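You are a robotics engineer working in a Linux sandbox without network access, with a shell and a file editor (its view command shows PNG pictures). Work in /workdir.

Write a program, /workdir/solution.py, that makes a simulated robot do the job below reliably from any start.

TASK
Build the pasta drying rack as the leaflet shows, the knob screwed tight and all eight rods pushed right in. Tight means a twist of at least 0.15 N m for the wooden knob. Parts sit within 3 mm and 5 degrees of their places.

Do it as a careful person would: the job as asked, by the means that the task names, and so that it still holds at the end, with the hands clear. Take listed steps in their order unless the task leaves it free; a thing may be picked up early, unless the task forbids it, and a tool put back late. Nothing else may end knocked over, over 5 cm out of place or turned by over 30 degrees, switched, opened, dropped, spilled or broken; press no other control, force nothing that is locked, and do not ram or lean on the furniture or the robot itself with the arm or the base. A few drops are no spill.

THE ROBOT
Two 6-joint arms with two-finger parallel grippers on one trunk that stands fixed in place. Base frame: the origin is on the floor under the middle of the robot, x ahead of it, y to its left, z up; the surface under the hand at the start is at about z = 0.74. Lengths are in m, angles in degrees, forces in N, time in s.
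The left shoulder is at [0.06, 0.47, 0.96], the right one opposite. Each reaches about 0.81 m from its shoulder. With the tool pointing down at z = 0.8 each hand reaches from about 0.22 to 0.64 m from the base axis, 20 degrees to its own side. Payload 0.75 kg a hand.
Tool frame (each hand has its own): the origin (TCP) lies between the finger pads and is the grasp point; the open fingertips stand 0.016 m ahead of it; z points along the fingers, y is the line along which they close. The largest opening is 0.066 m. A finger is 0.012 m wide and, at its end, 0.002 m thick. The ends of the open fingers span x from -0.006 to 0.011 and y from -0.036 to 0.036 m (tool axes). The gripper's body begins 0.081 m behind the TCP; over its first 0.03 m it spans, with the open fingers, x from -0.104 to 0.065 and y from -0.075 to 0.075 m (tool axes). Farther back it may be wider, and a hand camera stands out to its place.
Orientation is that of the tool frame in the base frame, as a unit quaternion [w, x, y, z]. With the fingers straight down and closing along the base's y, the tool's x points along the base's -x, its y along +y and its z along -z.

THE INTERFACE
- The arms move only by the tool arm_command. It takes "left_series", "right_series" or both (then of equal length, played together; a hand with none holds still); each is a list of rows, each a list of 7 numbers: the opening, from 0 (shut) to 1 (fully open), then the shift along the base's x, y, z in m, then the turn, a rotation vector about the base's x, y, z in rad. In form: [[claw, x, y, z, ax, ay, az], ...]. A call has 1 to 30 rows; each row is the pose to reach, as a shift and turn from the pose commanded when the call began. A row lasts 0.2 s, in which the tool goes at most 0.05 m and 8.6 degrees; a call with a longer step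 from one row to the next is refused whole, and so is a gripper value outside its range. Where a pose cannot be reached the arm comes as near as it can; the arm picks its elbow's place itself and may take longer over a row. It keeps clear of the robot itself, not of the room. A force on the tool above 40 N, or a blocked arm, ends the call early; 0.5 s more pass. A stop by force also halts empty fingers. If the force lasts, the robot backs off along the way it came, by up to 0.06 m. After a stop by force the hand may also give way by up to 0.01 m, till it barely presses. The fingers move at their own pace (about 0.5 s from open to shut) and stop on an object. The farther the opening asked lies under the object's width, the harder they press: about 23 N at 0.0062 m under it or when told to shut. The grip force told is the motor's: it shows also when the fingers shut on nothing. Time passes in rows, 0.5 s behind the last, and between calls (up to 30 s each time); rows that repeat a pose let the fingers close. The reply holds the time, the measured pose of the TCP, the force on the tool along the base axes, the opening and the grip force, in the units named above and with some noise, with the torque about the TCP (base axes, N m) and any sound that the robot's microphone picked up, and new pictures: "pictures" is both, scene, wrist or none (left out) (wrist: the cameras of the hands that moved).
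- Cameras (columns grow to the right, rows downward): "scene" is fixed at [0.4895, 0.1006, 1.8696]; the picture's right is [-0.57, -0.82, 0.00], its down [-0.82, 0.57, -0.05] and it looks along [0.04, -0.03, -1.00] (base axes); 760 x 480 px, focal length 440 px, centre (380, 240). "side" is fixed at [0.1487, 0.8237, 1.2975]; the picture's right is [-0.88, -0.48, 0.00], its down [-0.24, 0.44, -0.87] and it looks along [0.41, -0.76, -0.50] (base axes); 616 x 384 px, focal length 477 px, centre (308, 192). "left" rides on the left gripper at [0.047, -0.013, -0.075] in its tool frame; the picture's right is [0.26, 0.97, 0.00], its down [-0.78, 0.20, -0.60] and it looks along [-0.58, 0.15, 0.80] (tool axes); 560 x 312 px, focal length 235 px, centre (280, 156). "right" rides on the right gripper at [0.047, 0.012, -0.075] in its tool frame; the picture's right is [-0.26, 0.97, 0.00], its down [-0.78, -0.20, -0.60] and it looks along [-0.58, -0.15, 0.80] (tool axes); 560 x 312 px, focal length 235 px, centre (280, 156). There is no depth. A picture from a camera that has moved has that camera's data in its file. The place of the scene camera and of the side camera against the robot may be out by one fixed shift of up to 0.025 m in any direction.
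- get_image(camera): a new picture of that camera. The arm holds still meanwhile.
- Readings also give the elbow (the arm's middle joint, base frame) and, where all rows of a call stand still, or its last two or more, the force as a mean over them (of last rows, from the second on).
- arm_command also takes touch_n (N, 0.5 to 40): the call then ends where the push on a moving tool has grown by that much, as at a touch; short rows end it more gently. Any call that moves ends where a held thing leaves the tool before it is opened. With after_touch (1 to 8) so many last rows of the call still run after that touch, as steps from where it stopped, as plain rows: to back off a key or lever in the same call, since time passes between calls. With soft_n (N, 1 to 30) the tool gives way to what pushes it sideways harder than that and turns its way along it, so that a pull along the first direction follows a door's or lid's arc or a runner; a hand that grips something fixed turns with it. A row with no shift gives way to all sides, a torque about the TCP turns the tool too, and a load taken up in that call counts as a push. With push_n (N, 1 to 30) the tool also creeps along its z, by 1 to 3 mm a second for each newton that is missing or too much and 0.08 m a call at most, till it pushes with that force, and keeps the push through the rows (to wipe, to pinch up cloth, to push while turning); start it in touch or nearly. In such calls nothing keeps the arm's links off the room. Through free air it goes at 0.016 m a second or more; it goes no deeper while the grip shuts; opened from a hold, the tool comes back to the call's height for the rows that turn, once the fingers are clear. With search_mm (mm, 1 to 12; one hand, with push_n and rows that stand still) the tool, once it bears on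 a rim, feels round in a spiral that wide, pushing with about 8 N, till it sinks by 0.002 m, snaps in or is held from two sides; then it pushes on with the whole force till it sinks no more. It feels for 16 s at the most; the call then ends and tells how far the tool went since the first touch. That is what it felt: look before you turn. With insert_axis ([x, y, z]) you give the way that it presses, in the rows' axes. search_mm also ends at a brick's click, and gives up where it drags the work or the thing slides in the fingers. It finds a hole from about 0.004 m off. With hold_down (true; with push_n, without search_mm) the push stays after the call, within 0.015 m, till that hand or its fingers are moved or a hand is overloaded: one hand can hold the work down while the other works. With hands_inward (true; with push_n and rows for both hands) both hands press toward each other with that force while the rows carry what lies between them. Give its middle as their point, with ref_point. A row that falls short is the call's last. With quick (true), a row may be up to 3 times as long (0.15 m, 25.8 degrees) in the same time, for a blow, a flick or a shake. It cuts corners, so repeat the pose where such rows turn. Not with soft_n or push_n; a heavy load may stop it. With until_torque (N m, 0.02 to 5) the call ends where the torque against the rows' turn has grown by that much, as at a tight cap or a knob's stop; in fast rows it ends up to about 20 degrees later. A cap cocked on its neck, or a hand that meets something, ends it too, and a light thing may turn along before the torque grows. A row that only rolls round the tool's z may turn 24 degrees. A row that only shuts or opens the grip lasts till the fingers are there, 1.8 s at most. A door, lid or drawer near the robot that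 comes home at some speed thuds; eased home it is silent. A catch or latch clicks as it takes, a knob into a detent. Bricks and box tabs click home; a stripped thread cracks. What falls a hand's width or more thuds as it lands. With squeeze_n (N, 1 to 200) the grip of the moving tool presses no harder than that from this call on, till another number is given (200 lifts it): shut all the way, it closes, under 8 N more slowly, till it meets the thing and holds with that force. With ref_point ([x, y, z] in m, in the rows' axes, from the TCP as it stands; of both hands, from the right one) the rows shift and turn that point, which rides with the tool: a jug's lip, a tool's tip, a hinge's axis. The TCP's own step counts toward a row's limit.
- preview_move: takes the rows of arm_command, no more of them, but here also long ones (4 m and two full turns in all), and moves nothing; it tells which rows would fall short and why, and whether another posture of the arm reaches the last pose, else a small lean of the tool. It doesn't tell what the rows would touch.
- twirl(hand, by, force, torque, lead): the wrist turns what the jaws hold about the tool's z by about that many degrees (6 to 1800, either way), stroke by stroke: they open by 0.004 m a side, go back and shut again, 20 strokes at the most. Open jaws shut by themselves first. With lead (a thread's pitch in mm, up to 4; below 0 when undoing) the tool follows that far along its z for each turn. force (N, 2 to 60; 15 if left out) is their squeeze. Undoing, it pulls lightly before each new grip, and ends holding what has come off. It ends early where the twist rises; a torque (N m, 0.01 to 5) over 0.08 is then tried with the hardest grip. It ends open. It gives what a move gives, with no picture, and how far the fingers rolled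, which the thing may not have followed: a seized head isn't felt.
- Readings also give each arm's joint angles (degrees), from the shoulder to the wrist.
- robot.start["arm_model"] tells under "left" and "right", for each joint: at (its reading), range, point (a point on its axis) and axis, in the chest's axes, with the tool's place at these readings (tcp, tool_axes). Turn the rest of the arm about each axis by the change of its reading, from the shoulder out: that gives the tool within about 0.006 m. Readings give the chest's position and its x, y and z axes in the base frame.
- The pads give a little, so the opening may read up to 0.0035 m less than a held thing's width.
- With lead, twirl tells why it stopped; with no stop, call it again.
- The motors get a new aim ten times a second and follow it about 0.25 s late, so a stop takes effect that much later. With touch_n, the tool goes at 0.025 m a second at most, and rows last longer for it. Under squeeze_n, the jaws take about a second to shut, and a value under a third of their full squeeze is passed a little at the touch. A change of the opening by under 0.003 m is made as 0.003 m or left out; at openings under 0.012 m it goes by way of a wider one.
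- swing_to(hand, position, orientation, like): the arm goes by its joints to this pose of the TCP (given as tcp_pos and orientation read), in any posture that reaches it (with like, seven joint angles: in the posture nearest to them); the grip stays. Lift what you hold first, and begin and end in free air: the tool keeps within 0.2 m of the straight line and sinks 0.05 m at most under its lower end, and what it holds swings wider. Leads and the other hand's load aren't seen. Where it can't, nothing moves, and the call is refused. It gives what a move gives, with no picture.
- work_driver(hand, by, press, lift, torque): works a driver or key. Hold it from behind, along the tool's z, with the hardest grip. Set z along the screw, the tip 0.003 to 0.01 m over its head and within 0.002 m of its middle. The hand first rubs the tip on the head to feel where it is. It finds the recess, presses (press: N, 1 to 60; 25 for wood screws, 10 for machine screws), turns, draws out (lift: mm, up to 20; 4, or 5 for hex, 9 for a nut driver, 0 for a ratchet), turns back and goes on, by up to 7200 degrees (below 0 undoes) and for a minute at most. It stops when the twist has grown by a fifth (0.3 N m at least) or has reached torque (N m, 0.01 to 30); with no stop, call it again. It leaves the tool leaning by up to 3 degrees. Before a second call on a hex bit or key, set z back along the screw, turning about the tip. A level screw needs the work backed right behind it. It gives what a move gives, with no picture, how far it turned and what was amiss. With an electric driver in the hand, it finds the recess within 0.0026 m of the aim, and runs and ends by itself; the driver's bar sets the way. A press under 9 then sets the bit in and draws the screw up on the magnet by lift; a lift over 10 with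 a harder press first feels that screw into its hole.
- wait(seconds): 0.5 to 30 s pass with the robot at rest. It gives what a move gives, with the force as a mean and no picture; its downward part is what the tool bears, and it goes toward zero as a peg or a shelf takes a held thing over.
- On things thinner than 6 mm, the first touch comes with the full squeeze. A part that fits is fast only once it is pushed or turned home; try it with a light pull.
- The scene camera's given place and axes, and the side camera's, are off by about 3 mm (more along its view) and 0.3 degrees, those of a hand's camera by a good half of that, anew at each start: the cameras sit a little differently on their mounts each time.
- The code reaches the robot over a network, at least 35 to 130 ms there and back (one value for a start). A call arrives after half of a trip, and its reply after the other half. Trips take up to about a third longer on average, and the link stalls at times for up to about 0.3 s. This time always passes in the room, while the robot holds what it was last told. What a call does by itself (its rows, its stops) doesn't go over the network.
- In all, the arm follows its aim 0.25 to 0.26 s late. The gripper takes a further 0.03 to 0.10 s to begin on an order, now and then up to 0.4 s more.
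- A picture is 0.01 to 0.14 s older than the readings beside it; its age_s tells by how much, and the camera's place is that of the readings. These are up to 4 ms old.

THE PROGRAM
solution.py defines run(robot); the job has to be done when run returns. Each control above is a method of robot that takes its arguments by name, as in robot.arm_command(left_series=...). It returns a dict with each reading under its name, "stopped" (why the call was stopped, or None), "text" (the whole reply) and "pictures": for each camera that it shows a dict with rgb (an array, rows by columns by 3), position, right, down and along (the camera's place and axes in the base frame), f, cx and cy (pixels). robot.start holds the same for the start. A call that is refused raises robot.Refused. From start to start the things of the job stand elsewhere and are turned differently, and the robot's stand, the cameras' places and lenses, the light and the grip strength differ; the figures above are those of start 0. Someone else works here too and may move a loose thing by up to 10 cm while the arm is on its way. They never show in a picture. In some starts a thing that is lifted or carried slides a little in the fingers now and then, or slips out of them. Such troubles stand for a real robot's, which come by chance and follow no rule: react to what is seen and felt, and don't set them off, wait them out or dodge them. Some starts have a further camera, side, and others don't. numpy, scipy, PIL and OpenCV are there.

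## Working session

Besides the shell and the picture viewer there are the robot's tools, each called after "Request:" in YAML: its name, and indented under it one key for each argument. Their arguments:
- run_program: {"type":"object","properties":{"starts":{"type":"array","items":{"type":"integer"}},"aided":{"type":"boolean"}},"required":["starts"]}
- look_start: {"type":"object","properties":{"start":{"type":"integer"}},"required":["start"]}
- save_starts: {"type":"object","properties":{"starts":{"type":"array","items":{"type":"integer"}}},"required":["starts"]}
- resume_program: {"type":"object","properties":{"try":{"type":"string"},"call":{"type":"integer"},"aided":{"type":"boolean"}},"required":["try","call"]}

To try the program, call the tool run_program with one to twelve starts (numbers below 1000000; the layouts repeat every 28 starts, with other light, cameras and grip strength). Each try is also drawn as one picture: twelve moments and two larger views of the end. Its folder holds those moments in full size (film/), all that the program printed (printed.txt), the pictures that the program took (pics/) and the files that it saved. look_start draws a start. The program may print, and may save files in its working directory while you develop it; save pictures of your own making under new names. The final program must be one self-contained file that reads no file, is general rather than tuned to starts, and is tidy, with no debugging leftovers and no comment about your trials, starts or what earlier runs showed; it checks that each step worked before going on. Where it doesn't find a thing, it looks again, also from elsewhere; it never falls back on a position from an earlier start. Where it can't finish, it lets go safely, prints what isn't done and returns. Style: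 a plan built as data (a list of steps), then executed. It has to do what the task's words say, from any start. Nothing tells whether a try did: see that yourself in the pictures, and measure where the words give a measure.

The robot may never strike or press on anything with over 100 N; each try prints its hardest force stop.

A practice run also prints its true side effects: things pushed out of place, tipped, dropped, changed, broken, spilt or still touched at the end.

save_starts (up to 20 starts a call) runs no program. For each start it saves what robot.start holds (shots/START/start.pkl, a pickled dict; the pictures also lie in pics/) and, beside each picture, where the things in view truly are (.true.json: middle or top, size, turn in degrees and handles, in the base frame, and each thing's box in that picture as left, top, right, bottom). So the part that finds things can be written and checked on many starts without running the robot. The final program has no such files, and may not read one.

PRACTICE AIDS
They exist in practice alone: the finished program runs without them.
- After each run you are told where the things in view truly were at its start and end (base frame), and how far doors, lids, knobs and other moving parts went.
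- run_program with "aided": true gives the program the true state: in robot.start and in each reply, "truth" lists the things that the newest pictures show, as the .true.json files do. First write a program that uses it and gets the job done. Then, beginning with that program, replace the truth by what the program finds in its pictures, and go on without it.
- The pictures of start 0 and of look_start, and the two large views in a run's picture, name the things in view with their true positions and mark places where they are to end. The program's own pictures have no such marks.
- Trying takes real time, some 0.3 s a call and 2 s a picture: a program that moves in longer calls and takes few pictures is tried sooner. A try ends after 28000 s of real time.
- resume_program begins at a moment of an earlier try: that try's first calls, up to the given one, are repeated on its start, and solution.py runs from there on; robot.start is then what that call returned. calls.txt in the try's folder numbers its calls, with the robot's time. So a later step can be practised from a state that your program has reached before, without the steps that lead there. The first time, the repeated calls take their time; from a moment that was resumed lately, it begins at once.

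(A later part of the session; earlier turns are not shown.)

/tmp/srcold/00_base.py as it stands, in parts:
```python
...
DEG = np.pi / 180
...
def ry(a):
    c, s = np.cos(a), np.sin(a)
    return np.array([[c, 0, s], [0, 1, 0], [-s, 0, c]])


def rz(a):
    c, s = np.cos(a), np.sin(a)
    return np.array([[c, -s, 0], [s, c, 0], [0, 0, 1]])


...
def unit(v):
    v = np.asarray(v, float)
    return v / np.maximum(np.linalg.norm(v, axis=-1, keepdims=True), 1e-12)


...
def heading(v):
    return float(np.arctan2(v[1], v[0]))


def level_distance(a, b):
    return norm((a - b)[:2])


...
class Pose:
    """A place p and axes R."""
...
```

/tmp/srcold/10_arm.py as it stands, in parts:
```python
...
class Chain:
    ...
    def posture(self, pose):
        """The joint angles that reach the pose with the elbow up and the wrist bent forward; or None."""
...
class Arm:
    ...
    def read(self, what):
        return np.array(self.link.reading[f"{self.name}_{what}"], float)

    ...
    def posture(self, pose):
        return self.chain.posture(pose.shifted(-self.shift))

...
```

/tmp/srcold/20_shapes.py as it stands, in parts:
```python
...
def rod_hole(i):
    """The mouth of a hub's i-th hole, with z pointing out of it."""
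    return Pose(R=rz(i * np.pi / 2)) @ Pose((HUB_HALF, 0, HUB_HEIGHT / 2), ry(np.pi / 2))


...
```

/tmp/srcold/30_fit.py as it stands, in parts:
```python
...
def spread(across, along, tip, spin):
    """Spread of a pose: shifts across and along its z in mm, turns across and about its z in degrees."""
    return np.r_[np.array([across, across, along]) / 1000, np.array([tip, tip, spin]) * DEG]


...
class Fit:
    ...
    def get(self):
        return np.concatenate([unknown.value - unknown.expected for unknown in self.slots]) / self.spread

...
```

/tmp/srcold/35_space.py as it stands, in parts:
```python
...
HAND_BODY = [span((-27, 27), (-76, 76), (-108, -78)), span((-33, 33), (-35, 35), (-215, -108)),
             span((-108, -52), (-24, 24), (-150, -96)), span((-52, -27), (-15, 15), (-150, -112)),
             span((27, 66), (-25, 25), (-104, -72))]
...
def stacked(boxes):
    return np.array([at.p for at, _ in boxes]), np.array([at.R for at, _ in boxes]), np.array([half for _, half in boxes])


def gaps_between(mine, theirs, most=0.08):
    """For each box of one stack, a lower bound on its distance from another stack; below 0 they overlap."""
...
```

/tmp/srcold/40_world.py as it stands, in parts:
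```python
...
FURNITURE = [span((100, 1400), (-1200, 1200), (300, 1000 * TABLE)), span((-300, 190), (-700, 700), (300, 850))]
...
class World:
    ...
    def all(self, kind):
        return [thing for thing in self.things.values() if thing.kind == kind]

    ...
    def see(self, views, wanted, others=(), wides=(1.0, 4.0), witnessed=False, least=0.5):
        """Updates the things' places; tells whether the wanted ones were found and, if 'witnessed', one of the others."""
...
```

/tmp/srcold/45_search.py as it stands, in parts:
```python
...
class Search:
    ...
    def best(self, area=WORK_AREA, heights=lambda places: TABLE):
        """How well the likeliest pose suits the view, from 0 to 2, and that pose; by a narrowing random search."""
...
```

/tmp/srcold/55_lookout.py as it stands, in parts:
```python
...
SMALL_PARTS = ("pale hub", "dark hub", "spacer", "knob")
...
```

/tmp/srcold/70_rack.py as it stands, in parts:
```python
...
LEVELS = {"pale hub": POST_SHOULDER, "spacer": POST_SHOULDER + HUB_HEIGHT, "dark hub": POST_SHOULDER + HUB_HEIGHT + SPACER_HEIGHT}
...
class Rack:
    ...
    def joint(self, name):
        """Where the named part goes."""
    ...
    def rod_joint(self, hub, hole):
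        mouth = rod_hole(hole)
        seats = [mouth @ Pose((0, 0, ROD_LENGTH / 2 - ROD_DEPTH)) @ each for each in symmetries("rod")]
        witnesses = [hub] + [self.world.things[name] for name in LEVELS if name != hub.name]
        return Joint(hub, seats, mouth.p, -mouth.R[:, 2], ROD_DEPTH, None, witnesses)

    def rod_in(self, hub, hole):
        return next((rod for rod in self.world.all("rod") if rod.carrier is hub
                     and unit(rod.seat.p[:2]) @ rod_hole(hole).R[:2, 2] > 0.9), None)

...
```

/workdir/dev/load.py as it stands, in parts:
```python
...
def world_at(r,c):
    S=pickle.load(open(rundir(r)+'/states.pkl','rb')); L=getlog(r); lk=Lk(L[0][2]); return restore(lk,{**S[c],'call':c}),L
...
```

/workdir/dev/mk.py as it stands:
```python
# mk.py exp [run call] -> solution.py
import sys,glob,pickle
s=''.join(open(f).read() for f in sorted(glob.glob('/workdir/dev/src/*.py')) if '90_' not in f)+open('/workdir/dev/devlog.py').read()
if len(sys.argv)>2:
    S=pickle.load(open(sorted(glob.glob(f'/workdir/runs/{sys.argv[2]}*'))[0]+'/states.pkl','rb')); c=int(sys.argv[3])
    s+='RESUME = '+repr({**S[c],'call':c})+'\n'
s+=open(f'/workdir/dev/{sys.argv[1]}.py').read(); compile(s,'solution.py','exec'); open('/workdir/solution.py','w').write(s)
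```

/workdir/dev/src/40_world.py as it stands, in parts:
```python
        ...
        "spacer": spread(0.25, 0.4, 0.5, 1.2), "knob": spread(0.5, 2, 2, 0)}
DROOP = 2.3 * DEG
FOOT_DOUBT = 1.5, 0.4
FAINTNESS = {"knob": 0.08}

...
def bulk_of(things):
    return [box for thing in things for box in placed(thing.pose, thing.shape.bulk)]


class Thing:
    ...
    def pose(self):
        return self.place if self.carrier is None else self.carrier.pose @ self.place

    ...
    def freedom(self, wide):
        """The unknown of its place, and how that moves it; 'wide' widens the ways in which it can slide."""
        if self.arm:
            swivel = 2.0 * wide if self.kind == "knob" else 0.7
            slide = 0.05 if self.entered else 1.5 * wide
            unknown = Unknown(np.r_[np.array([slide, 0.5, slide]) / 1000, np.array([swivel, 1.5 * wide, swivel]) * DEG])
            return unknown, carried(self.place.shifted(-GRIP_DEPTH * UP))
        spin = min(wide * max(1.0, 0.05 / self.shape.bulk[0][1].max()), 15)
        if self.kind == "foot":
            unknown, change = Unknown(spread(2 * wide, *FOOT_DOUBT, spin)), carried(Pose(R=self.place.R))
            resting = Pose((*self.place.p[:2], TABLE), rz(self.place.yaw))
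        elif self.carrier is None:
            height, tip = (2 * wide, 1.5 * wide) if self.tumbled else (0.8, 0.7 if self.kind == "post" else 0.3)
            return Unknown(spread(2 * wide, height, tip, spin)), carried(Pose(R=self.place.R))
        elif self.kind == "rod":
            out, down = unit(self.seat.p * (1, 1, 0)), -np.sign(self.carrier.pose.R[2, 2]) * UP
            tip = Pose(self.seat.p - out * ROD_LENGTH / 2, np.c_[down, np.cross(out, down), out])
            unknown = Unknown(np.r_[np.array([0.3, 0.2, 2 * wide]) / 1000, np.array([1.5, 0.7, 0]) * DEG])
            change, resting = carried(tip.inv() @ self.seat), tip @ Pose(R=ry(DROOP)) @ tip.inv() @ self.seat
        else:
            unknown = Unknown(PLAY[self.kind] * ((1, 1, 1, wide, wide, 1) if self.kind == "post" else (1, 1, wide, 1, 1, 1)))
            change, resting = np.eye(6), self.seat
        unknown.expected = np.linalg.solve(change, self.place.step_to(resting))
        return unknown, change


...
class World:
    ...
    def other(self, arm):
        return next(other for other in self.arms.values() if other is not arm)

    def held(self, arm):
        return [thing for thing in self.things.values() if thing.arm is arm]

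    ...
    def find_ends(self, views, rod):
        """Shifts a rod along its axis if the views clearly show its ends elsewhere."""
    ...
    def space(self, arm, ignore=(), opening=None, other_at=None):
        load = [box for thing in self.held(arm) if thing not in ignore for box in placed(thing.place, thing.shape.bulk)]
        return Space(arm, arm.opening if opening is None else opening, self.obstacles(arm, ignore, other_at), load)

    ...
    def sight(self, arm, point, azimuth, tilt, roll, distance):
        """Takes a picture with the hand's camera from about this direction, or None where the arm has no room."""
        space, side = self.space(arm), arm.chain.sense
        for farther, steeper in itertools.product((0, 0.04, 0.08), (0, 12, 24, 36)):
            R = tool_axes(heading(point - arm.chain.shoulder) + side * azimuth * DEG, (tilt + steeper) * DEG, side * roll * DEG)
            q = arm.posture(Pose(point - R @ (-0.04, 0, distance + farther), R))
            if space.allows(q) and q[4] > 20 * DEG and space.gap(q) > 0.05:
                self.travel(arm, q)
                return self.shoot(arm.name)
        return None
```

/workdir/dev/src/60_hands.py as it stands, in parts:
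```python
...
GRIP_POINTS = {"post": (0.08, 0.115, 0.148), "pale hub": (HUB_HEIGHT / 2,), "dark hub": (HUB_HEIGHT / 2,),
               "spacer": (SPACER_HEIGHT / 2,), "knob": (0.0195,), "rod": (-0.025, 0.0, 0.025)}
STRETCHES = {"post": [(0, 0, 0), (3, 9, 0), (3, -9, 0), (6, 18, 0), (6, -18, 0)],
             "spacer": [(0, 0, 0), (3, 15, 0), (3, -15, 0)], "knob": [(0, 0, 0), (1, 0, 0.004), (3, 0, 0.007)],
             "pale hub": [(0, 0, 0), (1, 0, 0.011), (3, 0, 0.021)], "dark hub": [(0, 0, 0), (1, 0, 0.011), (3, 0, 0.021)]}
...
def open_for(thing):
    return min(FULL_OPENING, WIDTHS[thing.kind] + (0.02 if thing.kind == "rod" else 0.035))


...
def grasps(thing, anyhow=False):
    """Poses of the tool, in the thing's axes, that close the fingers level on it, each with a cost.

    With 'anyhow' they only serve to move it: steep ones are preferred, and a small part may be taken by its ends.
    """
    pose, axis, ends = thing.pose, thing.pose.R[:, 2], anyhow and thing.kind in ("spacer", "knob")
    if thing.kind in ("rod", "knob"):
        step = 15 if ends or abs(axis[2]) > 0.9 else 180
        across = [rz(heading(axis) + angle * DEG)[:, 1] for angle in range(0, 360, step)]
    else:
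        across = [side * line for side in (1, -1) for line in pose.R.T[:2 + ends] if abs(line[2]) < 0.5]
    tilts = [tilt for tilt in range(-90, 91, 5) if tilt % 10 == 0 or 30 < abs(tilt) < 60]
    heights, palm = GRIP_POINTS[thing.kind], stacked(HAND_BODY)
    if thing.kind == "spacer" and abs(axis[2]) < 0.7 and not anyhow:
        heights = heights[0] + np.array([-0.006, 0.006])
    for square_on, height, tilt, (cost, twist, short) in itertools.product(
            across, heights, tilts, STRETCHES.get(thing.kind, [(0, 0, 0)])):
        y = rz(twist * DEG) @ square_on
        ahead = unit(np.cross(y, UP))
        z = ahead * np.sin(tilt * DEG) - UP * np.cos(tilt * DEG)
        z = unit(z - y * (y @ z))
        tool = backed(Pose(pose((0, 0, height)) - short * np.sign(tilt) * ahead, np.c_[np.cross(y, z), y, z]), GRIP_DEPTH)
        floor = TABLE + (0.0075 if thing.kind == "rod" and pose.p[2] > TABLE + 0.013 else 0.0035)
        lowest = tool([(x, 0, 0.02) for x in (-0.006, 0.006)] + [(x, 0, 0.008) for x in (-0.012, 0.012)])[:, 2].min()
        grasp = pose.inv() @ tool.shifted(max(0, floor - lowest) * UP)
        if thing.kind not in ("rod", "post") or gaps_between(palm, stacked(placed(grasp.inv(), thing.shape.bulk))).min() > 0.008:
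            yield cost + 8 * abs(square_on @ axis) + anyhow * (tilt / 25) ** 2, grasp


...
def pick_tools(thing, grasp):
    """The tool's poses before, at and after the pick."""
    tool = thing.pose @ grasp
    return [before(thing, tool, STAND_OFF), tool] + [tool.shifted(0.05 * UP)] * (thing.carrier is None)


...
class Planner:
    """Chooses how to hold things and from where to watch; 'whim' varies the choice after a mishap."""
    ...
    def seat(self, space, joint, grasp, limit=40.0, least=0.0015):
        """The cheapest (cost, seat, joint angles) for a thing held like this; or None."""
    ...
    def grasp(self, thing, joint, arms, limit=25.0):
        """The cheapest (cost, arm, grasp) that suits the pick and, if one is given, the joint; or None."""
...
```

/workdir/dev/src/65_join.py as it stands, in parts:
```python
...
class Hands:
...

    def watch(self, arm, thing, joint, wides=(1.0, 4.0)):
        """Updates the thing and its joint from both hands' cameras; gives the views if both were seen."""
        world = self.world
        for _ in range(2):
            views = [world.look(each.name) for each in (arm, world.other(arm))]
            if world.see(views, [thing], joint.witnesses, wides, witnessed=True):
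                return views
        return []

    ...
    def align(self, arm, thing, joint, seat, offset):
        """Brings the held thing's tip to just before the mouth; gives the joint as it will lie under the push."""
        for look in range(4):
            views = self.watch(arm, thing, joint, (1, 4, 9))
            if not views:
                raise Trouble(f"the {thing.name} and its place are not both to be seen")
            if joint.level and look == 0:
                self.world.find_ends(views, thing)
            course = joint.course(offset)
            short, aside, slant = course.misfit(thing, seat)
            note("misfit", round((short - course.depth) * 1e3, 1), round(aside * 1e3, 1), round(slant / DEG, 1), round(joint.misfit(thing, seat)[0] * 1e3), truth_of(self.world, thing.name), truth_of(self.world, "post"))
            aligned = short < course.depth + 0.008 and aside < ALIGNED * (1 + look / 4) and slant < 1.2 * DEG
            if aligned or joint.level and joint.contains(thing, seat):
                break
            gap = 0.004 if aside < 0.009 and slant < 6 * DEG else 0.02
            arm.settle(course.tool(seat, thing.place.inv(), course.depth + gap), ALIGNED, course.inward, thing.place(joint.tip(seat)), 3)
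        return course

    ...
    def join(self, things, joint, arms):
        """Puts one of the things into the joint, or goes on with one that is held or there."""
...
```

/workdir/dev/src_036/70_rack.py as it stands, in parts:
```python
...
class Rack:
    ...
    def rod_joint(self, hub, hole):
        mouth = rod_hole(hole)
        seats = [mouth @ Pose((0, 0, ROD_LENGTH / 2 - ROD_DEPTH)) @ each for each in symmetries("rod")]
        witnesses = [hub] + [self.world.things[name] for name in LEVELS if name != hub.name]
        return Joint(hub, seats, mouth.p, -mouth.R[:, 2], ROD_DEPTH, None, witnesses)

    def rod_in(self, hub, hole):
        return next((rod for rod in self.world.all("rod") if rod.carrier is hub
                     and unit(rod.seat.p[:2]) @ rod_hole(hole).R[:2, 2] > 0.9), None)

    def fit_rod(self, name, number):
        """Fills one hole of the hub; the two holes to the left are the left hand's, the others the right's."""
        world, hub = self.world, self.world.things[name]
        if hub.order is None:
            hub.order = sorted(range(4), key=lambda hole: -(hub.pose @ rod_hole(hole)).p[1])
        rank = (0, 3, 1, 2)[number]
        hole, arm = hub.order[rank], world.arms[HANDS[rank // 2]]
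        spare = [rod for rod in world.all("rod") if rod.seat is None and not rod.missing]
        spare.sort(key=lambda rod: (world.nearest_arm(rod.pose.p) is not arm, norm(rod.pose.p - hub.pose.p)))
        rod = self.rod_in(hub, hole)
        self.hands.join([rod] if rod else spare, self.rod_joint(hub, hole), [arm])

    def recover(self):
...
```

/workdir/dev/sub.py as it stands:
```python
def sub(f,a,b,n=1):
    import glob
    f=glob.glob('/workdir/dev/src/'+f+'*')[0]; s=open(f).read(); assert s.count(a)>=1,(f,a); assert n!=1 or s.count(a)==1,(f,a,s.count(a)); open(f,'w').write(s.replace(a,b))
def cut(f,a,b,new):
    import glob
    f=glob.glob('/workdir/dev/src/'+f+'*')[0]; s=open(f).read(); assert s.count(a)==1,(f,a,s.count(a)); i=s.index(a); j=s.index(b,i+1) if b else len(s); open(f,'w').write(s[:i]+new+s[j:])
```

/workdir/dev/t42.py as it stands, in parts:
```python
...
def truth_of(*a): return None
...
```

```bash
cd /workdir; cat dev/src/35_space.py; sed -n 1,60p dev/load.py
```

```text
# ---------------------------------------------------------------- keeping clear of things

def span(x, y, z):
    """A box from its limits in mm."""
    limits = np.array([sorted(x), sorted(y), sorted(z)]) / 1000
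    return Pose(limits.mean(1)), (limits[:, 1] - limits[:, 0]) / 2


HAND_BODY = [span((-27, 27), (-76, 76), (-108, -78)), span((-33, 33), (-35, 35), (-215, -108)),
             span((-108, -52), (-24, 24), (-150, -96)), span((-52, -27), (-15, 15), (-150, -112)),
             span((27, 66), (-25, 25), (-104, -72))]
FINGER = [((-25, 25), (5, 29), (-78, -30)), ((-18, 17), (1, 22), (-30, -8)), ((-12, 12), (0, 14), (-8, 8)),
          ((-8, 8), (0, 8), (8, 15)), ((-6, 6), (0, 4), (15, 20))]


def finger_boxes(opening):
    return [span(x, side * (np.array(y) + opening * 500), z) for side in (1, -1) for x, y, z in FINGER]


def limb(a, b, half):
    z = unit(b - a)
    y = unit([-z[1], z[0] + 1e-9, 0])
    return Pose((a + b) / 2, np.array([skew(y) @ z, y, z]).T), np.array([half, half, norm(b - a) / 2 + 0.02])


def arm_boxes(arm, q, opening):
    """Boxes round the upper arm, the forearm, the hand's body and its fingers."""
    tool, points, _ = arm.chain.frames(q)
    points = points + arm.shift
    return [limb(points[1], points[2], 0.05), limb(points[2], points[3], 0.038)] + \
        placed(tool.shifted(arm.shift), HAND_BODY + finger_boxes(opening))


def stacked(boxes):
    return np.array([at.p for at, _ in boxes]), np.array([at.R for at, _ in boxes]), np.array([half for _, half in boxes])


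def gaps_between(mine, theirs, most=0.08):
    """For each box of one stack, a lower bound on its distance from another stack; below 0 they overlap."""
    (p, R, a), (o, S, b) = mine, theirs
    beyond = np.maximum(np.abs(np.einsum("mij,nmi->nmj", S, p[:, None] - o)) - b, 0)
    i, j = np.nonzero(np.linalg.norm(beyond, axis=2) - np.linalg.norm(a, axis=1)[:, None] < most)
    A, B = R[i].transpose(0, 2, 1), S[j].transpose(0, 2, 1)
    crossed = A[:, :, None, [1, 2, 0]] * B[:, None, :, [2, 0, 1]] - A[:, :, None, [2, 0, 1]] * B[:, None, :, [1, 2, 0]]
    axes = np.concatenate([A, B, unit(crossed.reshape(-1, 9, 3) + 1e-9)], 1)
    apart = np.abs(axes @ (o[j] - p[i])[..., None]) - np.abs(axes @ R[i]) @ a[i][..., None] - np.abs(axes @ S[j]) @ b[j][..., None]
    gaps = np.full(len(p), most)
    np.minimum.at(gaps, i, apart.max(1)[:, 0])
    return gaps


class Space:
    """The room that one arm has, with its fingers at an opening and perhaps a load."""

    SWEEP = np.array([0.65, 0.65, 0.5, 0.25, 0.3, 0.15])

    def __init__(self, arm, opening, obstacles, load=()):
        self.arm = arm
        self.kit = stacked([(at, half + 0.006) for at, half in HAND_BODY] + finger_boxes(opening) + list(load))
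        self.obstacles = stacked(obstacles)
        self.low = np.maximum(arm.chain.low + 7 * DEG, np.array([-100, -70, 24, -180, 12, -180]) * DEG) + arm.zero
        self.high = np.minimum(arm.chain.high - DEG, np.array([100, 90, 155, 168, 114, 168]) * DEG) + arm.zero

    def gaps(self, q):
        tool, points, axes = self.arm.chain.frames(q)
        points = points + self.arm.shift
        limbs = stacked([limb(points[1], points[2], 0.056), limb(points[2], points[3], 0.044)])
        kit = tool(self.kit[0]) + self.arm.shift, tool.R @ self.kit[1], self.kit[2]
        off_waist_axis = (points[3] - points[0]) @ np.cross(axes[1], UP) - 0.07
        return np.r_[gaps_between([np.concatenate(pair) for pair in zip(limbs, kit)], self.obstacles), off_waist_axis]

    def gap(self, q):
        return self.gaps(q).min()

    def awkward(self, q):
        """How near the joints are to a straight wrist, a straight elbow or their limits."""
        shortfalls = np.r_[(30 * DEG - q[4]) / (10 * DEG), (58 * DEG - q[2]) / (14 * DEG),
                           1 - np.minimum(q - self.low, self.high - q) / (15 * DEG)]
        return float((np.maximum(shortfalls, 0) ** 2).sum())

    def rate(self, poses, least=0.0015, limit=np.inf):
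        """The cost of passing through the poses, and the joint angles at each; or None."""
        chain = list(itertools.takewhile(self.allows, map(self.arm.posture, poses)))
        if len(chain) < len(poses) or np.abs(np.diff(chain, axis=0)).max(initial=0) > 1.3:
            return None
        cost = max(map(self.awkward, chain))
        if cost >= limit:
            return None
        gaps = np.min([self.gaps(q) for q in chain], 0)
        cost += (max(0, 0.02 - gaps[:2 + len(HAND_BODY)].min()) / 0.01) ** 2
        return (cost, chain) if gaps.min() > least and cost < limit else None

    def allows(self, q):
        return q is not None and bool(np.all(q > self.low) and np.all(q < self.high))

    def length(self, a, b):
        return np.linalg.norm((b - a) * self.SWEEP, axis=-1)

    def advance(self, a, b, margin):
        """The share of the way from a to b that keeps the margin."""
        length, share, good = max(self.length(a, b), 1e-6), 0.0, 0.0
        while True:
            spare = self.gap(a + (b - a) * share) - margin(a + (b - a) * share)
            if spare < 0 or share == 1:
                return good if spare < 0 else 1.0
            good, share = share, min(1.0, share + max(0.7 * spare, 0.008) / length)

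    def route(self, start, goal):
        """Joint angles to pass, in straight joint moves, with as much clearance as is to be had."""
        for clearance, growth, effort in ((0.025, 0.12, 250), (0.018, 0.05, 300), (0.01, 0.02, 600)):
            path = self.grow(start, goal, clearance, growth, effort)
            if path:
                return path
        raise Trouble(f"the {self.arm.name} arm finds no free way")

    def grow(self, start, goal, clearance, growth, effort):
        """A route by two random trees that grow together; or None."""
        ends = [(q, self.gap(q) - 0.002) for q in (start, goal)]

        def margin(q):
            return min(clearance, *(gap + growth * self.length(q, end) for end, gap in ends))

        def cleared(a, b):
            return self.advance(a, b, margin) == 1

        if cleared(start, goal):
            return [start, goal]
        random = np.random.default_rng(1)
        trees = [[[start]], [[goal]]]
        for count in range(effort):
            grown, other = trees[count % 2], trees[1 - count % 2]
            middle = start + (goal - start) * random.random()
            aim = middle + random.normal(size=6) * random.uniform(0.02, 0.1 + count / 1000) / self.SWEEP
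            aim, tips = np.clip(aim - (0, 0.15, 0, 0, 0, 0), self.low, self.high), []
            for tree in (grown, other):
                branch = tree[int(np.argmin(self.length(np.array([way[-1] for way in tree]), aim)))]
                share = self.advance(branch[-1], aim, margin)
                if share == 0:
                    break
                aim = branch[-1] + (aim - branch[-1]) * share
                tree.append(branch + [aim])
                tips.append(tree[-1])
            if len(tips) == 2 and share == 1:
                path = tips[0] + tips[1][-2::-1]
                return self.shortened(path if count % 2 == 0 else path[::-1], cleared, random)
        return None

    def shortened(self, path, cleared, random):
        for _ in range(40):
            if len(path) > 2:
                i, j = sorted(random.choice(len(path) - 1, 2, replace=False))
                a, b = (path[k] + (path[k + 1] - path[k]) * np.clip(random.uniform(-0.5, 1.5), 0, 1) for k in (i, j))
                if cleared(a, b):
                    path = path[:i + 1] + [a, b] + path[j + 1:]
                    path = path[:1] + [q for before, q in zip(path, path[1:]) if self.length(before, q) > 1e-9]
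        kept = path[:1]
        for q, after in zip(path[1:], path[2:]):
            if not cleared(kept[-1], after):
                kept.append(q)
        return kept + path[-1:]

    def travel(self, path):
        arm, run = self.arm, []
        for a, b in zip(path, path[1:]):
            count = int(max(self.length(a, b) / 0.04, np.abs(b - a).max() / (7 * DEG))) + 1
            run += [a + (b - a) * (i + 1) / count for i in range(count)]
        arm.force = np.zeros(3)
        arm.follow(run)
        if np.abs(arm.q - arm.aim).max() > 12 * DEG:
            arm.rest()
            raise Trouble(f"the {arm.name} arm was held up on its way")
import glob,sys
for _f in sorted(glob.glob('/workdir/dev/src/[0-8]*.py'))+['/workdir/dev/devlog.py']: exec(compile(open(_f).read(),_f,'exec'))
import json
def note(*a): print(*a)
def dec(p):
    if 'rgb' not in p: p['rgb']=cv2.imdecode(np.frombuffer(p['png'],np.uint8),1)
    return p
def sheet(ims,cols,out='/workdir/pics/m1.png'):
    h=max(i.shape[0] for i in ims);w=max(i.shape[1] for i in ims);S=np.zeros((h*((len(ims)+cols-1)//cols),w*cols,3),np.uint8)
    for k,i in enumerate(ims): S[k//cols*h:k//cols*h+i.shape[0],k%cols*w:k%cols*w+i.shape[1]]=i
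    cv2.imwrite(out,S)
class Lk:
    def __init__(s,st): s.reading=dict(st)
def rundir(r): return sorted(glob.glob(f'/workdir/runs/{r}*'))[0]
def getlog(r): return pickle.load(open(rundir(r)+'/log.pkl','rb'))
def world_at(r,c):
    S=pickle.load(open(rundir(r)+'/states.pkl','rb')); L=getlog(r); lk=Lk(L[0][2]); return restore(lk,{**S[c],'call':c}),L
def view_at(W,L,i,cam=None):
    for n,k,r in L[:i+1]: W.link.reading.update(r)
    cam=cam or L[i][1].get('camera') or list(L[i][2]['pictures'])[0]
    return W.view(Shot(W,cam,dec(L[i][2]['pictures'][cam])))
def true_world(k):
    st=pickle.load(open(f'/workdir/shots/{k}/start.pkl','rb')); W=World(Lk(st)); TT={}
    for f in glob.glob(f'/workdir/shots/{k}/pics/*.true.json'):
        for t in json.load(open(f))['things']: TT[t['name'],tuple(t['centre'])]=t
    T=truth_things([t for t in TT.values() if t['name']!='leaflet'])
    W.things={n:Thing(n,P) for n,P in T.items() if n in SHAPES or n[:3] in('rod','res')}
    return W
```

```bash
cd /workdir; cat > /tmp/b.py <<'EOF'
exec(open('/workdir/dev/load.py').read())
def note(*a): pass
W,L=world_at('036_start242',1147)
for n,k,r in L[:1148]: W.link.reading.update(r)
np.set_printoptions(precision=3,suppress=True,linewidth=200)
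print('hub',W.things['dark hub'].pose.p)
for name in ('rod 5','rod 6'):
    rod=W.things[name]; print(name,rod.pose.p,round(heading(rod.pose.R[:,2])/DEG),rod.tumbled,truth_of(W,name))
    for arm in W.arms.values():
        sp=W.space(arm,[rod],open_for(rod),other_at=[]); best=[]
        for cost,g in grasps(rod,True):
            ch=[arm.posture(t) for t in pick_tools(rod,g)]
            if all(map(sp.allows,ch)):
                gaps=np.min([sp.gaps(q) for q in ch],0); best.append((round(gaps.min()*1e3),int(gaps.argmin()),round(180-(rod.pose@g).lean/DEG),round(max(map(sp.awkward,ch)),1)))
        print('  ',arm.name,len(best),sorted(best)[::-1][:6])
EOF
python3 /tmp/b.py
```

```text
hub [0.326 0.072 0.975]
rod 5 [ 0.242 -0.2    0.746] -109 True ([0.238, -0.196, 0.746], -19.0, 90)
   left 21 [(-36, 1, 55, 1.0), (-36, 1, 55, 1.0), (-43, 1, 45, 0.4), (-43, 1, 45, 0.4), (-44, 1, 70, 0.7), (-46, 1, 55, 0.4)]
   right 41 [(-14, 2, 0, 0.8), (-14, 2, 0, 0.0), (-15, 2, 0, 0.9), (-15, 2, 0, 0.6), (-15, 2, 0, 0.0), (-15, 2, 0, 0.0)]
rod 6 [ 0.383 -0.029  0.746] -128 True ([0.358, -0.059, 0.746], 142.0, 90)
   left 50 [(-46, 1, 50, 1.0), (-46, 1, 20, 0.6), (-46, 1, 20, 0.6), (-47, 1, 10, 1.1), (-47, 1, 10, 1.1), (-49, 1, 50, 0.9)]
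   right 13 [(-24, 4, 10, 0.0), (-29, 4, 20, 0.0), (-31, 4, 30, 3.6), (-31, 4, 20, 0.1), (-32, 3, 10, 3.4), (-33, 4, 30, 2.1)]
```

```bash
cd /workdir/dev; cat > /tmp/e3.py <<'EOF'
from sub import *
sub('60', '''        heights = heights[0] + np.array([-0.006, 0.006])
''', '''        heights = heights[0] + np.array([-0.006, 0.006])
    if thing.kind == "rod" and anyhow:
        heights, stretches = (0.0, -0.04, 0.04, -0.07, 0.07), [(0, 0, 0), (4, 30, 0), (4, -30, 0)]
''')
sub('60', '''    heights, palm = GRIP_POINTS[thing.kind], stacked(HAND_BODY)
''', '''    heights, stretches, palm = GRIP_POINTS[thing.kind], STRETCHES.get(thing.kind, [(0, 0, 0)]), stacked(HAND_BODY)
''')
sub('60', '''in itertools.product(
            across, heights, tilts, STRETCHES.get(thing.kind, [(0, 0, 0)])):''', '''in itertools.product(across, heights, tilts, stretches):''')
sub('60', '''            yield cost + 8 * abs(square_on @ axis) + anyhow * (tilt / 25) ** 2, grasp''',
 '''            yield cost + 8 * abs(square_on @ axis) + anyhow * ((tilt / 25) ** 2 + (thing.kind == "rod") * 40 * abs(height)), grasp''')
EOF
PYTHONPATH=. python3 /tmp/e3.py; cd ..; cat > /tmp/c.py <<'EOF'
exec(open('/workdir/dev/load.py').read())
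def note(*a): pass
W,L=world_at('036_start242',1147)
for n,k,r in L[:1148]: W.link.reading.update(r)
P=Planner(W); rod=W.things['rod 5']; hub=W.things['dark hub'].pose.p; rng=np.random.default_rng(0)
for name in ('rod 5','rod 6'):
    t=time.time(); c=P.grasp(W.things[name],None,W.arms.values()); print(name,c and (round(c[0],1),c[1].name,c[2].p.round(3)),round(time.time()-t,1))
W.things['rod 6'].place=Pose((.7,.4,.746),ry(np.pi/2))
n=0;out=[]
while n<50:
    p=np.r_[hub[:2]+rng.uniform(-.25,.25,2),.7455]; rod.place=Pose(p,rz(rng.uniform(0,np.pi))@ry(np.pi/2))
    if gaps_between(stacked(bulk_of([rod])),stacked(FURNITURE[1:]+bulk_of(t for t in W.things.values() if t is not rod))).min()<.002: continue
    n+=1; rod.tumbled=False; a=P.grasp(rod,None,W.arms.values()); rod.tumbled=True; b=a or P.grasp(rod,None,W.arms.values())
    out.append((bool(a),bool(b)))
    if not b: print((p-hub)[:2].round(2),round(heading(rod.pose.R[:,2])/DEG),end='; ')
print(np.mean(out,0))
EOF
OMP_NUM_THREADS=1 python3 /tmp/c.py
```

```text
rod 5 (np.float64(7.3), 'right', array([-0.02,  0.  , -0.  ])) 0.9
rod 6 (np.float64(9.2), 'right', array([-0.02,  0.  ,  0.07])) 0.9
[ 0.07 -0.12] 7; [ 0.09 -0.06] 24; [-0.08 -0.17] 81; [ 0.22 -0.02] 136; [ 0.19 -0.01] 164; [ 0.21 -0.01] 155; [0.2  0.04] 7; [ 0.1  -0.09] 32; [ 0.25 -0.12] 150; [0.1  0.04] 132; [-0.01 -0.12] 28; [0.36 0.78]
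```

```bash
cd /workdir/dev; cat > /tmp/e4.py <<'EOF'
from sub import *
sub('70', '''        rod = self.rod_in(hub, hole)
        self.hands.join([rod] if rod else spare, self.rod_joint(hub, hole), [arm])
''', '''        underfoot = [rod for rod in spare if rod.tumbled and level_distance(rod.pose.p, hub.pose.p) < 0.2]
        self.hands.join(self.rods_in(hub, hole) or self.world.held(arm) or underfoot or spare, self.rod_joint(hub, hole), [arm])
''')
sub('70', '''    def rod_in(self, hub, hole):
        return next((rod for rod in self.world.all("rod") if rod.carrier is hub
                     and unit(rod.seat.p[:2]) @ rod_hole(hole).R[:2, 2] > 0.9), None)
''', '''    def rods_in(self, hub, hole):
        return [rod for rod in self.world.all("rod")
                if rod.carrier is hub and unit(rod.seat.p[:2]) @ rod_hole(hole).R[:2, 2] > 0.9]
''')
sub('70', '''self.rods_in(hub, hole) or self.world.held(arm) or underfoot or spare''', '''self.rods_in(hub, hole) or held or underfoot or spare''')
sub('70', '''        underfoot = [rod''', '''        held = [rod for rod in spare if rod.arm]
        underfoot = [rod''')
EOF
PYTHONPATH=. python3 /tmp/e4.py; grep -n 'rod_in(' src/* *.py | head; sleep 560; cat /tmp/exp1.txt | cut -c1-700
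```

```text
base 526 unseen 0 along>3: 16 z>1.5: 17 z>2.5: 3 z>4: 1 med [0.71 1.72 0.42] cpu 1.13
    237@464 x1 4,0; 241@691 x1 4,0; 242@1010 x7 -7,1; 244@1437 x3 -2,6; 244@1643 x1 5,0; 247@409 x1 -5,-1
    side: med 0.8 >3: 31 dev>1: 27 dev>2: 0 ptp>2.5: 236@415:3 240@376:3
```

```bash
sleep 570; cat /tmp/exp1.txt | cut -c1-700
```

```text
base 526 unseen 0 along>3: 16 z>1.5: 17 z>2.5: 3 z>4: 1 med [0.71 1.72 0.42] cpu 1.13
    237@464 x1 4,0; 241@691 x1 4,0; 242@1010 x7 -7,1; 244@1437 x3 -2,6; 244@1643 x1 5,0; 247@409 x1 -5,-1
    side: med 0.8 >3: 31 dev>1: 27 dev>2: 0 ptp>2.5: 236@415:3 240@376:3
knob 525 unseen 0 along>3: 24 z>1.5: 15 z>2.5: 3 z>4: 0 med [0.68 1.73 0.44] cpu 1.14
    236@653 x4 4,-0; 237@464 x1 5,0; 241@691 x1 4,1; 244@1437 x3 -1,4; 245@710 x7 -7,0
    side: med 0.81 >3: 28 dev>1: 23 dev>2: 0 ptp>2.5: 236@415:3
keep 524 unseen 0 along>3: 17 z>1.5: 17 z>2.5: 1 z>4: 0 med [0.67 1.71 0.4 ] cpu 1.4
    236@653 x1 4,-0; 237@464 x2 5,0; 241@691 x1 4,0; 244@1437 x1 -1,4; 245@710 x7 -6,0
    side: med 0.79 >3: 28 dev>1: 25 dev>2: 1 ptp>2.5: 236@415:3 236@653:3 240@376:4
```

```bash
cd /workdir; cat > /tmp/d.py <<'EOF'
import pickle,glob,sys,numpy as np
for n in sys.argv[1:]:
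    R=sorted(sum((pickle.load(open(f,'rb')) for f in glob.glob(f'/tmp/{n}_*.pkl')),[])); G={}
    for r in R: G.setdefault((r[0][-3:],r[1]),[]).append(r)
    print(n)
    for k,v in G.items():
        if max(abs(r[9]) for r in v)>3 or k[0]=='244' and len(v)>5: print('  ',k,' '.join(f'{r[3][0]}({r[9]:.1f},{r[6]:.0f},{r[7]:.0f})' for r in v))
EOF
python3 /tmp/d.py base keep
```

```text
base
   ('236', 415) m(4.0,2,1) m(3.6,1,0) m(3.0,1,1) e(2.0,-0,0) p(2.5,1,1) p(1.2,-0,0) p(2.0,-0,1)
   ('236', 477) m(3.8,31,-2) m(3.2,83,-2) m(4.3,84,-2) e(4.6,84,-2) p(2.6,-85,-2) p(-3.6,86,-2) p(3.6,-81,-2)
   ('236', 568) m(3.9,1,1) m(3.4,3,0) e(3.8,3,-0) p(3.0,3,-0)
   ('236', 653) m(3.5,4,1) m(3.6,5,1) m(2.8,3,1) e(1.5,3,1) p(2.2,3,0)
   ('236', 747) m(4.6,4,0) m(4.0,1,0) e(3.2,-0,-0) p(3.0,-0,-0)
   ('239', 496) m(-1.9,-0,-0) m(-1.7,4,-0) e(-3.0,3,-1) e(-1.6,4,-1) p(-1.7,5,-1) p(-1.4,5,-1) p(-2.3,0,-1)
   ('240', 376) m(3.5,3,-1) m(3.6,-4,-0) e(3.3,-4,-1) p(2.4,-2,-1) p(1.1,-6,-0) p(1.6,-2,-1) p(1.8,-2,-0)
   ('240', 460) m(4.3,5,0) m(4.1,1,-1) e(2.5,-1,-0) p(2.8,-0,-0)
   ('240', 493) m(4.0,3,-1) m(2.9,-0,-0) m(3.4,3,0) m(3.5,0,-1) e(3.6,1,-1) p(3.3,1,-1) p(3.2,-1,-1)
   ('240', 556) m(3.4,1,-1) m(2.5,-2,-1) e(2.3,-2,-1) p(2.0,-2,-1)
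   ('240', 592) m(3.2,2,0) m(3.3,-0,1) e(2.6,-2,-0) p(3.7,-0,-0)
   ('240', 631) m(3.4,2,-0) m(3.1,4,-0) e(2.8,4,-0) p(2.7,4,-0)
   ('244', 678) m(0.0,2,-0) m(0.4,-2,0) m(0.3,-2,-0) e(0.1,-2,0) p(-0.6,-3,0) p(1.1,-3,-1) p(0.2,-1,-0)
   ('244', 762) m(0.1,-2,1) m(0.5,2,1) e(0.1,3,0) p(0.2,3,-0) p(0.2,6,-0) p(-0.7,0,0) p(0.1,4,0)
   ('244', 810) m(1.6,0,1) m(0.5,-1,1) m(2.4,1,1) m(-0.0,-1,1) e(0.7,1,0) m(0.8,-0,1) m(1.2,1,1)
   ('244', 933) m(1.4,-1,2) m(0.6,-3,1) e(1.5,-2,1) e(1.6,-1,1) e(0.9,-4,1) m(1.3,-3,2) m(0.1,-2,-0)
   ('244', 1059) m(0.5,-10,0) m(0.2,-5,0) m(0.4,-3,1) m(-0.4,-6,1) e(1.6,-1,-1) m(0.6,-3,-0) m(0.3,-5,0)
   ('244', 1197) m(-0.7,-1,0) m(0.2,4,1) m(-0.3,6,1) m(-0.7,4,1) e(-1.0,2,-0) e(-0.2,2,0) e(-0.1,0,0)
   ('244', 1437) m(1.6,1,2) m(1.4,4,1) m(1.4,4,2) m(1.4,4,1) e(2.8,6,4) e(2.5,5,4) e(2.7,4,6)
   ('244', 1643) m(-0.6,0,0) m(-0.4,-16,-0) m(-0.5,-15,0) m(-0.4,-15,-0) e(-0.1,-14,-0) p(-0.1,-19,-0)
   ('246', 591) m(-1.3,-0,0) m(-2.3,-4,-0) m(-1.9,-4,0) e(-2.4,-3,-1) e(-1.9,-3,-1) e(-3.4,-6,-0) m(-2.0,-1,-0)
keep
   ('236', 415) m(3.9,2,1) m(3.4,1,0) m(2.8,1,1) e(2.0,-0,0) p(2.6,1,1) p(1.2,-0,0) p(2.0,-0,1)
   ('236', 477) m(3.9,31,-2) m(3.1,83,-2) m(4.0,84,-2) e(4.4,84,-2) p(3.1,-84,-2) p(-3.5,86,-2) p(3.4,-81,-2)
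   ('236', 568) m(3.9,1,1) m(3.4,3,0) e(3.9,3,-1) p(3.0,3,-0)
   ('236', 653) m(4.9,5,-0) m(4.4,5,1) m(3.0,2,1) e(2.0,3,1) p(2.3,3,0)
   ('236', 747) m(4.6,4,0) m(4.1,1,0) e(3.4,-0,-0) p(3.1,-0,-1)
   ('240', 376) m(3.6,3,-1) m(3.3,-4,-1) e(3.0,-4,-1) p(2.0,-3,-1) p(-0.4,-2,-0) p(1.5,-1,-1) p(1.4,-2,-0)
   ('240', 460) m(3.8,5,-0) m(3.9,1,-1) e(2.5,-1,-0) p(2.8,-0,-0)
   ('240', 493) m(4.0,3,-1) m(3.0,-0,-0) m(3.5,2,0) m(3.5,0,-0) e(3.7,1,-1) p(3.3,1,-1) p(3.3,-1,-1)
   ('240', 556) m(3.4,1,-1) m(2.2,-2,-1) e(2.3,-2,-2) p(2.0,-2,-1)
   ('240', 592) m(3.3,2,1) m(3.1,-0,1) e(2.5,-2,-0) p(3.6,-0,-0)
   ('240', 631) m(3.4,2,0) m(3.0,4,-0) e(2.9,4,-0) p(2.8,4,-0)
   ('244', 678) m(0.2,2,-0) m(0.3,-2,-0) m(0.1,-2,-1) e(0.1,-2,-0) p(-0.7,-3,-0) p(1.1,-3,-1) p(0.2,-1,-0)
   ('244', 762) m(0.1,-2,1) m(1.0,3,1) e(0.1,3,0) p(0.2,3,-0) p(0.1,6,0) p(-0.7,0,0) p(0.1,4,-0)
   ('244', 810) m(1.4,0,1) m(0.3,-0,0) m(1.0,0,0) m(-0.5,-1,1) e(0.7,1,1) m(0.4,-0,1) m(-0.5,-1,0)
   ('244', 933) m(0.1,-1,1) m(-0.5,-2,-0) e(0.5,-3,0) e(-0.0,-1,-1) e(0.1,-4,1) m(1.1,-2,2) m(0.6,-3,1)
   ('244', 1059) m(0.5,-10,0) m(0.4,-5,0) m(0.6,-3,0) m(-0.2,-5,0) e(1.2,-2,-1) m(0.5,-3,-0) m(-0.1,-5,0)
   ('244', 1197) m(0.1,-0,-1) m(0.6,5,0) m(-0.1,6,1) m(-0.6,4,1) e(-1.0,3,-0) e(0.3,3,-0) e(0.0,-0,1)
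   ('244', 1437) m(1.7,1,2) m(1.3,4,1) m(1.4,4,2) m(1.6,4,1) e(2.3,5,2) e(1.8,4,2) e(1.9,3,4)
   ('244', 1643) m(-1.6,-1,-1) m(-1.7,-17,0) m(-1.6,-16,0) m(-1.6,-15,-1) e(-1.2,-15,0) p(-0.8,-20,-0)
```

```bash
cd /workdir/dev; cat > /tmp/e5.py <<'EOF'
from sub import *
sub('65', '''    def watch(self, arm, thing, joint, wides=(1.0, 4.0)):''', '''    def watch(self, arm, thing, joint, wides=(1.0, 4.0), earlier=()):''')
sub('65', '''        for _ in range(2):
            views = [world.look(each.name) for each in (arm, world.other(arm))]
            if world.see(views, [thing], joint.witnesses, wides, witnessed=True):''', '''        for old in (earlier, ()):
            views = [world.look(each.name) for each in (arm, world.other(arm))]
            if world.see([*views, *old], [thing], joint.witnesses, wides, witnessed=True):''')
sub('65', '''        for look in range(4):
            views = self.watch(arm, thing, joint, (1, 4, 9))
''', '''        earlier = []
        for look in range(4):
            views = self.watch(arm, thing, joint, (1, 4, 9), earlier)
''')
sub('65', '''                self.world.find_ends(views, thing)
            course''', '''                self.world.find_ends(views, thing)
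                earlier = views[:1]
            course''')
sub('70', '''[self.world.things[name] for name in LEVELS if name != hub.name]''', '''[self.world.things[name] for name in SMALL_PARTS if name != hub.name]''')
sub('40', '''DROOP = 2.3 * DEG
FOOT_DOUBT = 1.5, 0.4
''', '''DROOP = 2.3 * DEG
''')
sub('40', '''spread(2 * wide, *FOOT_DOUBT, spin)''', '''spread(2 * wide, 1.5, 0.4, spin)''')
EOF
PYTHONPATH=. python3 /tmp/e5.py; cd ..; export OMP_NUM_THREADS=1; (python3 dev/dry.py 0 14 > /tmp/d1.txt 2>&1 &  python3 dev/dry.py 14 28 > /tmp/d2.txt 2>&1; wait); cat /tmp/d1.txt /tmp/d2.txt | cut -c1-110
```

```text
The rack is built.
0 cpu 26 sim 984 calls 386 pics 238 foot [0.32 0.07] [[]] ['pale hub'] fetch [('knob', 4.7)] vant (9.2,[.0,.0,
The rack is built.
1 cpu 26 sim 957 calls 375 pics 233 foot [0.3  0.06] [[]] [] fetch [] vant  set()
The rack is built.
2 cpu 26 sim 889 calls 354 pics 232 foot [0.38 0.1 ] [] [] fetch [('knob', 8.1), ('rod 6', 7.4)] vant (1.2,[.3
The rack is built.
3 cpu 27 sim 975 calls 387 pics 239 foot [ 0.34 -0.09] [['spacer'], []] [] fetch [] vant  set()
The rack is built.
4 cpu 27 sim 946 calls 376 pics 233 foot [ 0.32 -0.07] [[]] [] fetch [('dark hub', 5.4)] vant  set()
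The rack is built.
5 cpu 28 sim 929 calls 370 pics 233 foot [0.34 0.09] [[]] [] fetch [('dark hub', 3.7)] vant (8.4,[.2,.0,.4],93
The rack is built.
6 cpu 27 sim 878 calls 359 pics 234 foot [ 0.38 -0.11] [] ['dark hub'] fetch [('dark hub', 9.3), ('rod 1', 8.1
The rack is built.
7 cpu 27 sim 930 calls 373 pics 233 foot [0.32 0.07] [[]] [] fetch [] vant  set()
The rack is built.
8 cpu 24 sim 908 calls 367 pics 233 foot [0.32 0.07] [[]] [] fetch [] vant (9.3,[.3,.0,.0],50,-12,231,1.4) set
The rack is built.
9 cpu 24 sim 932 calls 373 pics 233 foot [0.32 0.07] [[]] [] fetch [('dark hub', 3.8)] vant (8.6,[.0,.0,.3],12
The rack is built.
10 cpu 24 sim 937 calls 374 pics 233 foot [0.3  0.06] [[]] [] fetch [] vant  set()
The rack is built.
11 cpu 26 sim 907 calls 366 pics 233 foot [0.34 0.09] [[]] [] fetch [('rod 3', 3.3)] vant (7.9,[.2,.0,.4],92,-
The rack is built.
12 cpu 25 sim 933 calls 370 pics 233 foot [0.34 0.09] [[]] [] fetch [('pale hub', 3.1), ('dark hub', 5.9)] van
The rack is built.
13 cpu 31 sim 1029 calls 405 pics 240 foot [0.32 0.11] [[]] ['pale hub', 'knob'] fetch [('rod 5', 6.1)] vant (
The rack is built.
14 cpu 25 sim 914 calls 367 pics 233 foot [0.34 0.09] [[]] [] fetch [] vant (7.4,[.2,.0,.3],94,-10,217,.5) set
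The rack is built.
15 cpu 27 sim 990 calls 388 pics 239 foot [ 0.32 -0.07] [['spacer'], []] [] fetch [] vant (7.2,[.4,.0,.0],78,-
The rack is built.
16 cpu 26 sim 910 calls 371 pics 233 foot [0.3  0.06] [[]] [] fetch [('knob', 3.6)] vant (16.6,[.6,.0,.4],131,
The rack is built.
17 cpu 26 sim 952 calls 377 pics 233 foot [0.32 0.07] [[]] [] fetch [('post', 6.6)] vant  set()
The rack is built.
18 cpu 28 sim 954 calls 386 pics 238 foot [0.32 0.07] [[]] ['pale hub'] fetch [] vant (9.2,[.4,.0,.0],54,-17,2
The rack is built.
19 cpu 32 sim 958 calls 377 pics 233 foot [ 0.32 -0.07] [[]] [] fetch [('rod 6', 3.3)] vant (8.0,[.2,.0,.0],48
The rack is built.
20 cpu 29 sim 1030 calls 397 pics 239 foot [0.34 0.09] [['pale hub'], []] [] fetch [('rod 8', 4.1)] vant (15.1
The rack is built.
21 cpu 25 sim 916 calls 371 pics 233 foot [ 0.32 -0.07] [[]] [] fetch [] vant  set()
The rack is built.
22 cpu 26 sim 937 calls 375 pics 233 foot [ 0.32 -0.07] [[]] [] fetch [] vant (7.4,[.4,.0,.0],79,-17,209,.7) s
The rack is built.
23 cpu 26 sim 934 calls 372 pics 233 foot [0.32 0.07] [[]] [] fetch [] vant (7.5,[.4,.0,.0],98,-20,207,.3) set
The rack is built.
24 cpu 27 sim 945 calls 376 pics 233 foot [ 0.32 -0.07] [[]] [] fetch [] vant (7.6,[.4,.0,.0],79,-18,208,.6) s
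The rack is built.
25 cpu 26 sim 922 calls 368 pics 233 foot [ 0.3  -0.06] [[]] [] fetch [] vant (8.8,[.3,.0,.3],134,-11,176,.4) 
The rack is built.
26 cpu 29 sim 998 calls 400 pics 239 foot [ 0.32 -0.07] [[]] ['pale hub', 'dark hub'] fetch [] vant  set()
The rack is built.
27 cpu 25 sim 973 calls 391 pics 239 foot [0.32 0.07] [['dark hub'], []] [] fetch [] vant (9.3,[.3,.0,.0],47,-
```

```bash
cd /workdir; cp -r dev/src dev/src_037; python3 dev/mk.py full; df -h /workdir | tail -1
```

```text
/dev/vda        252G  9.9G   72G  13% /
```

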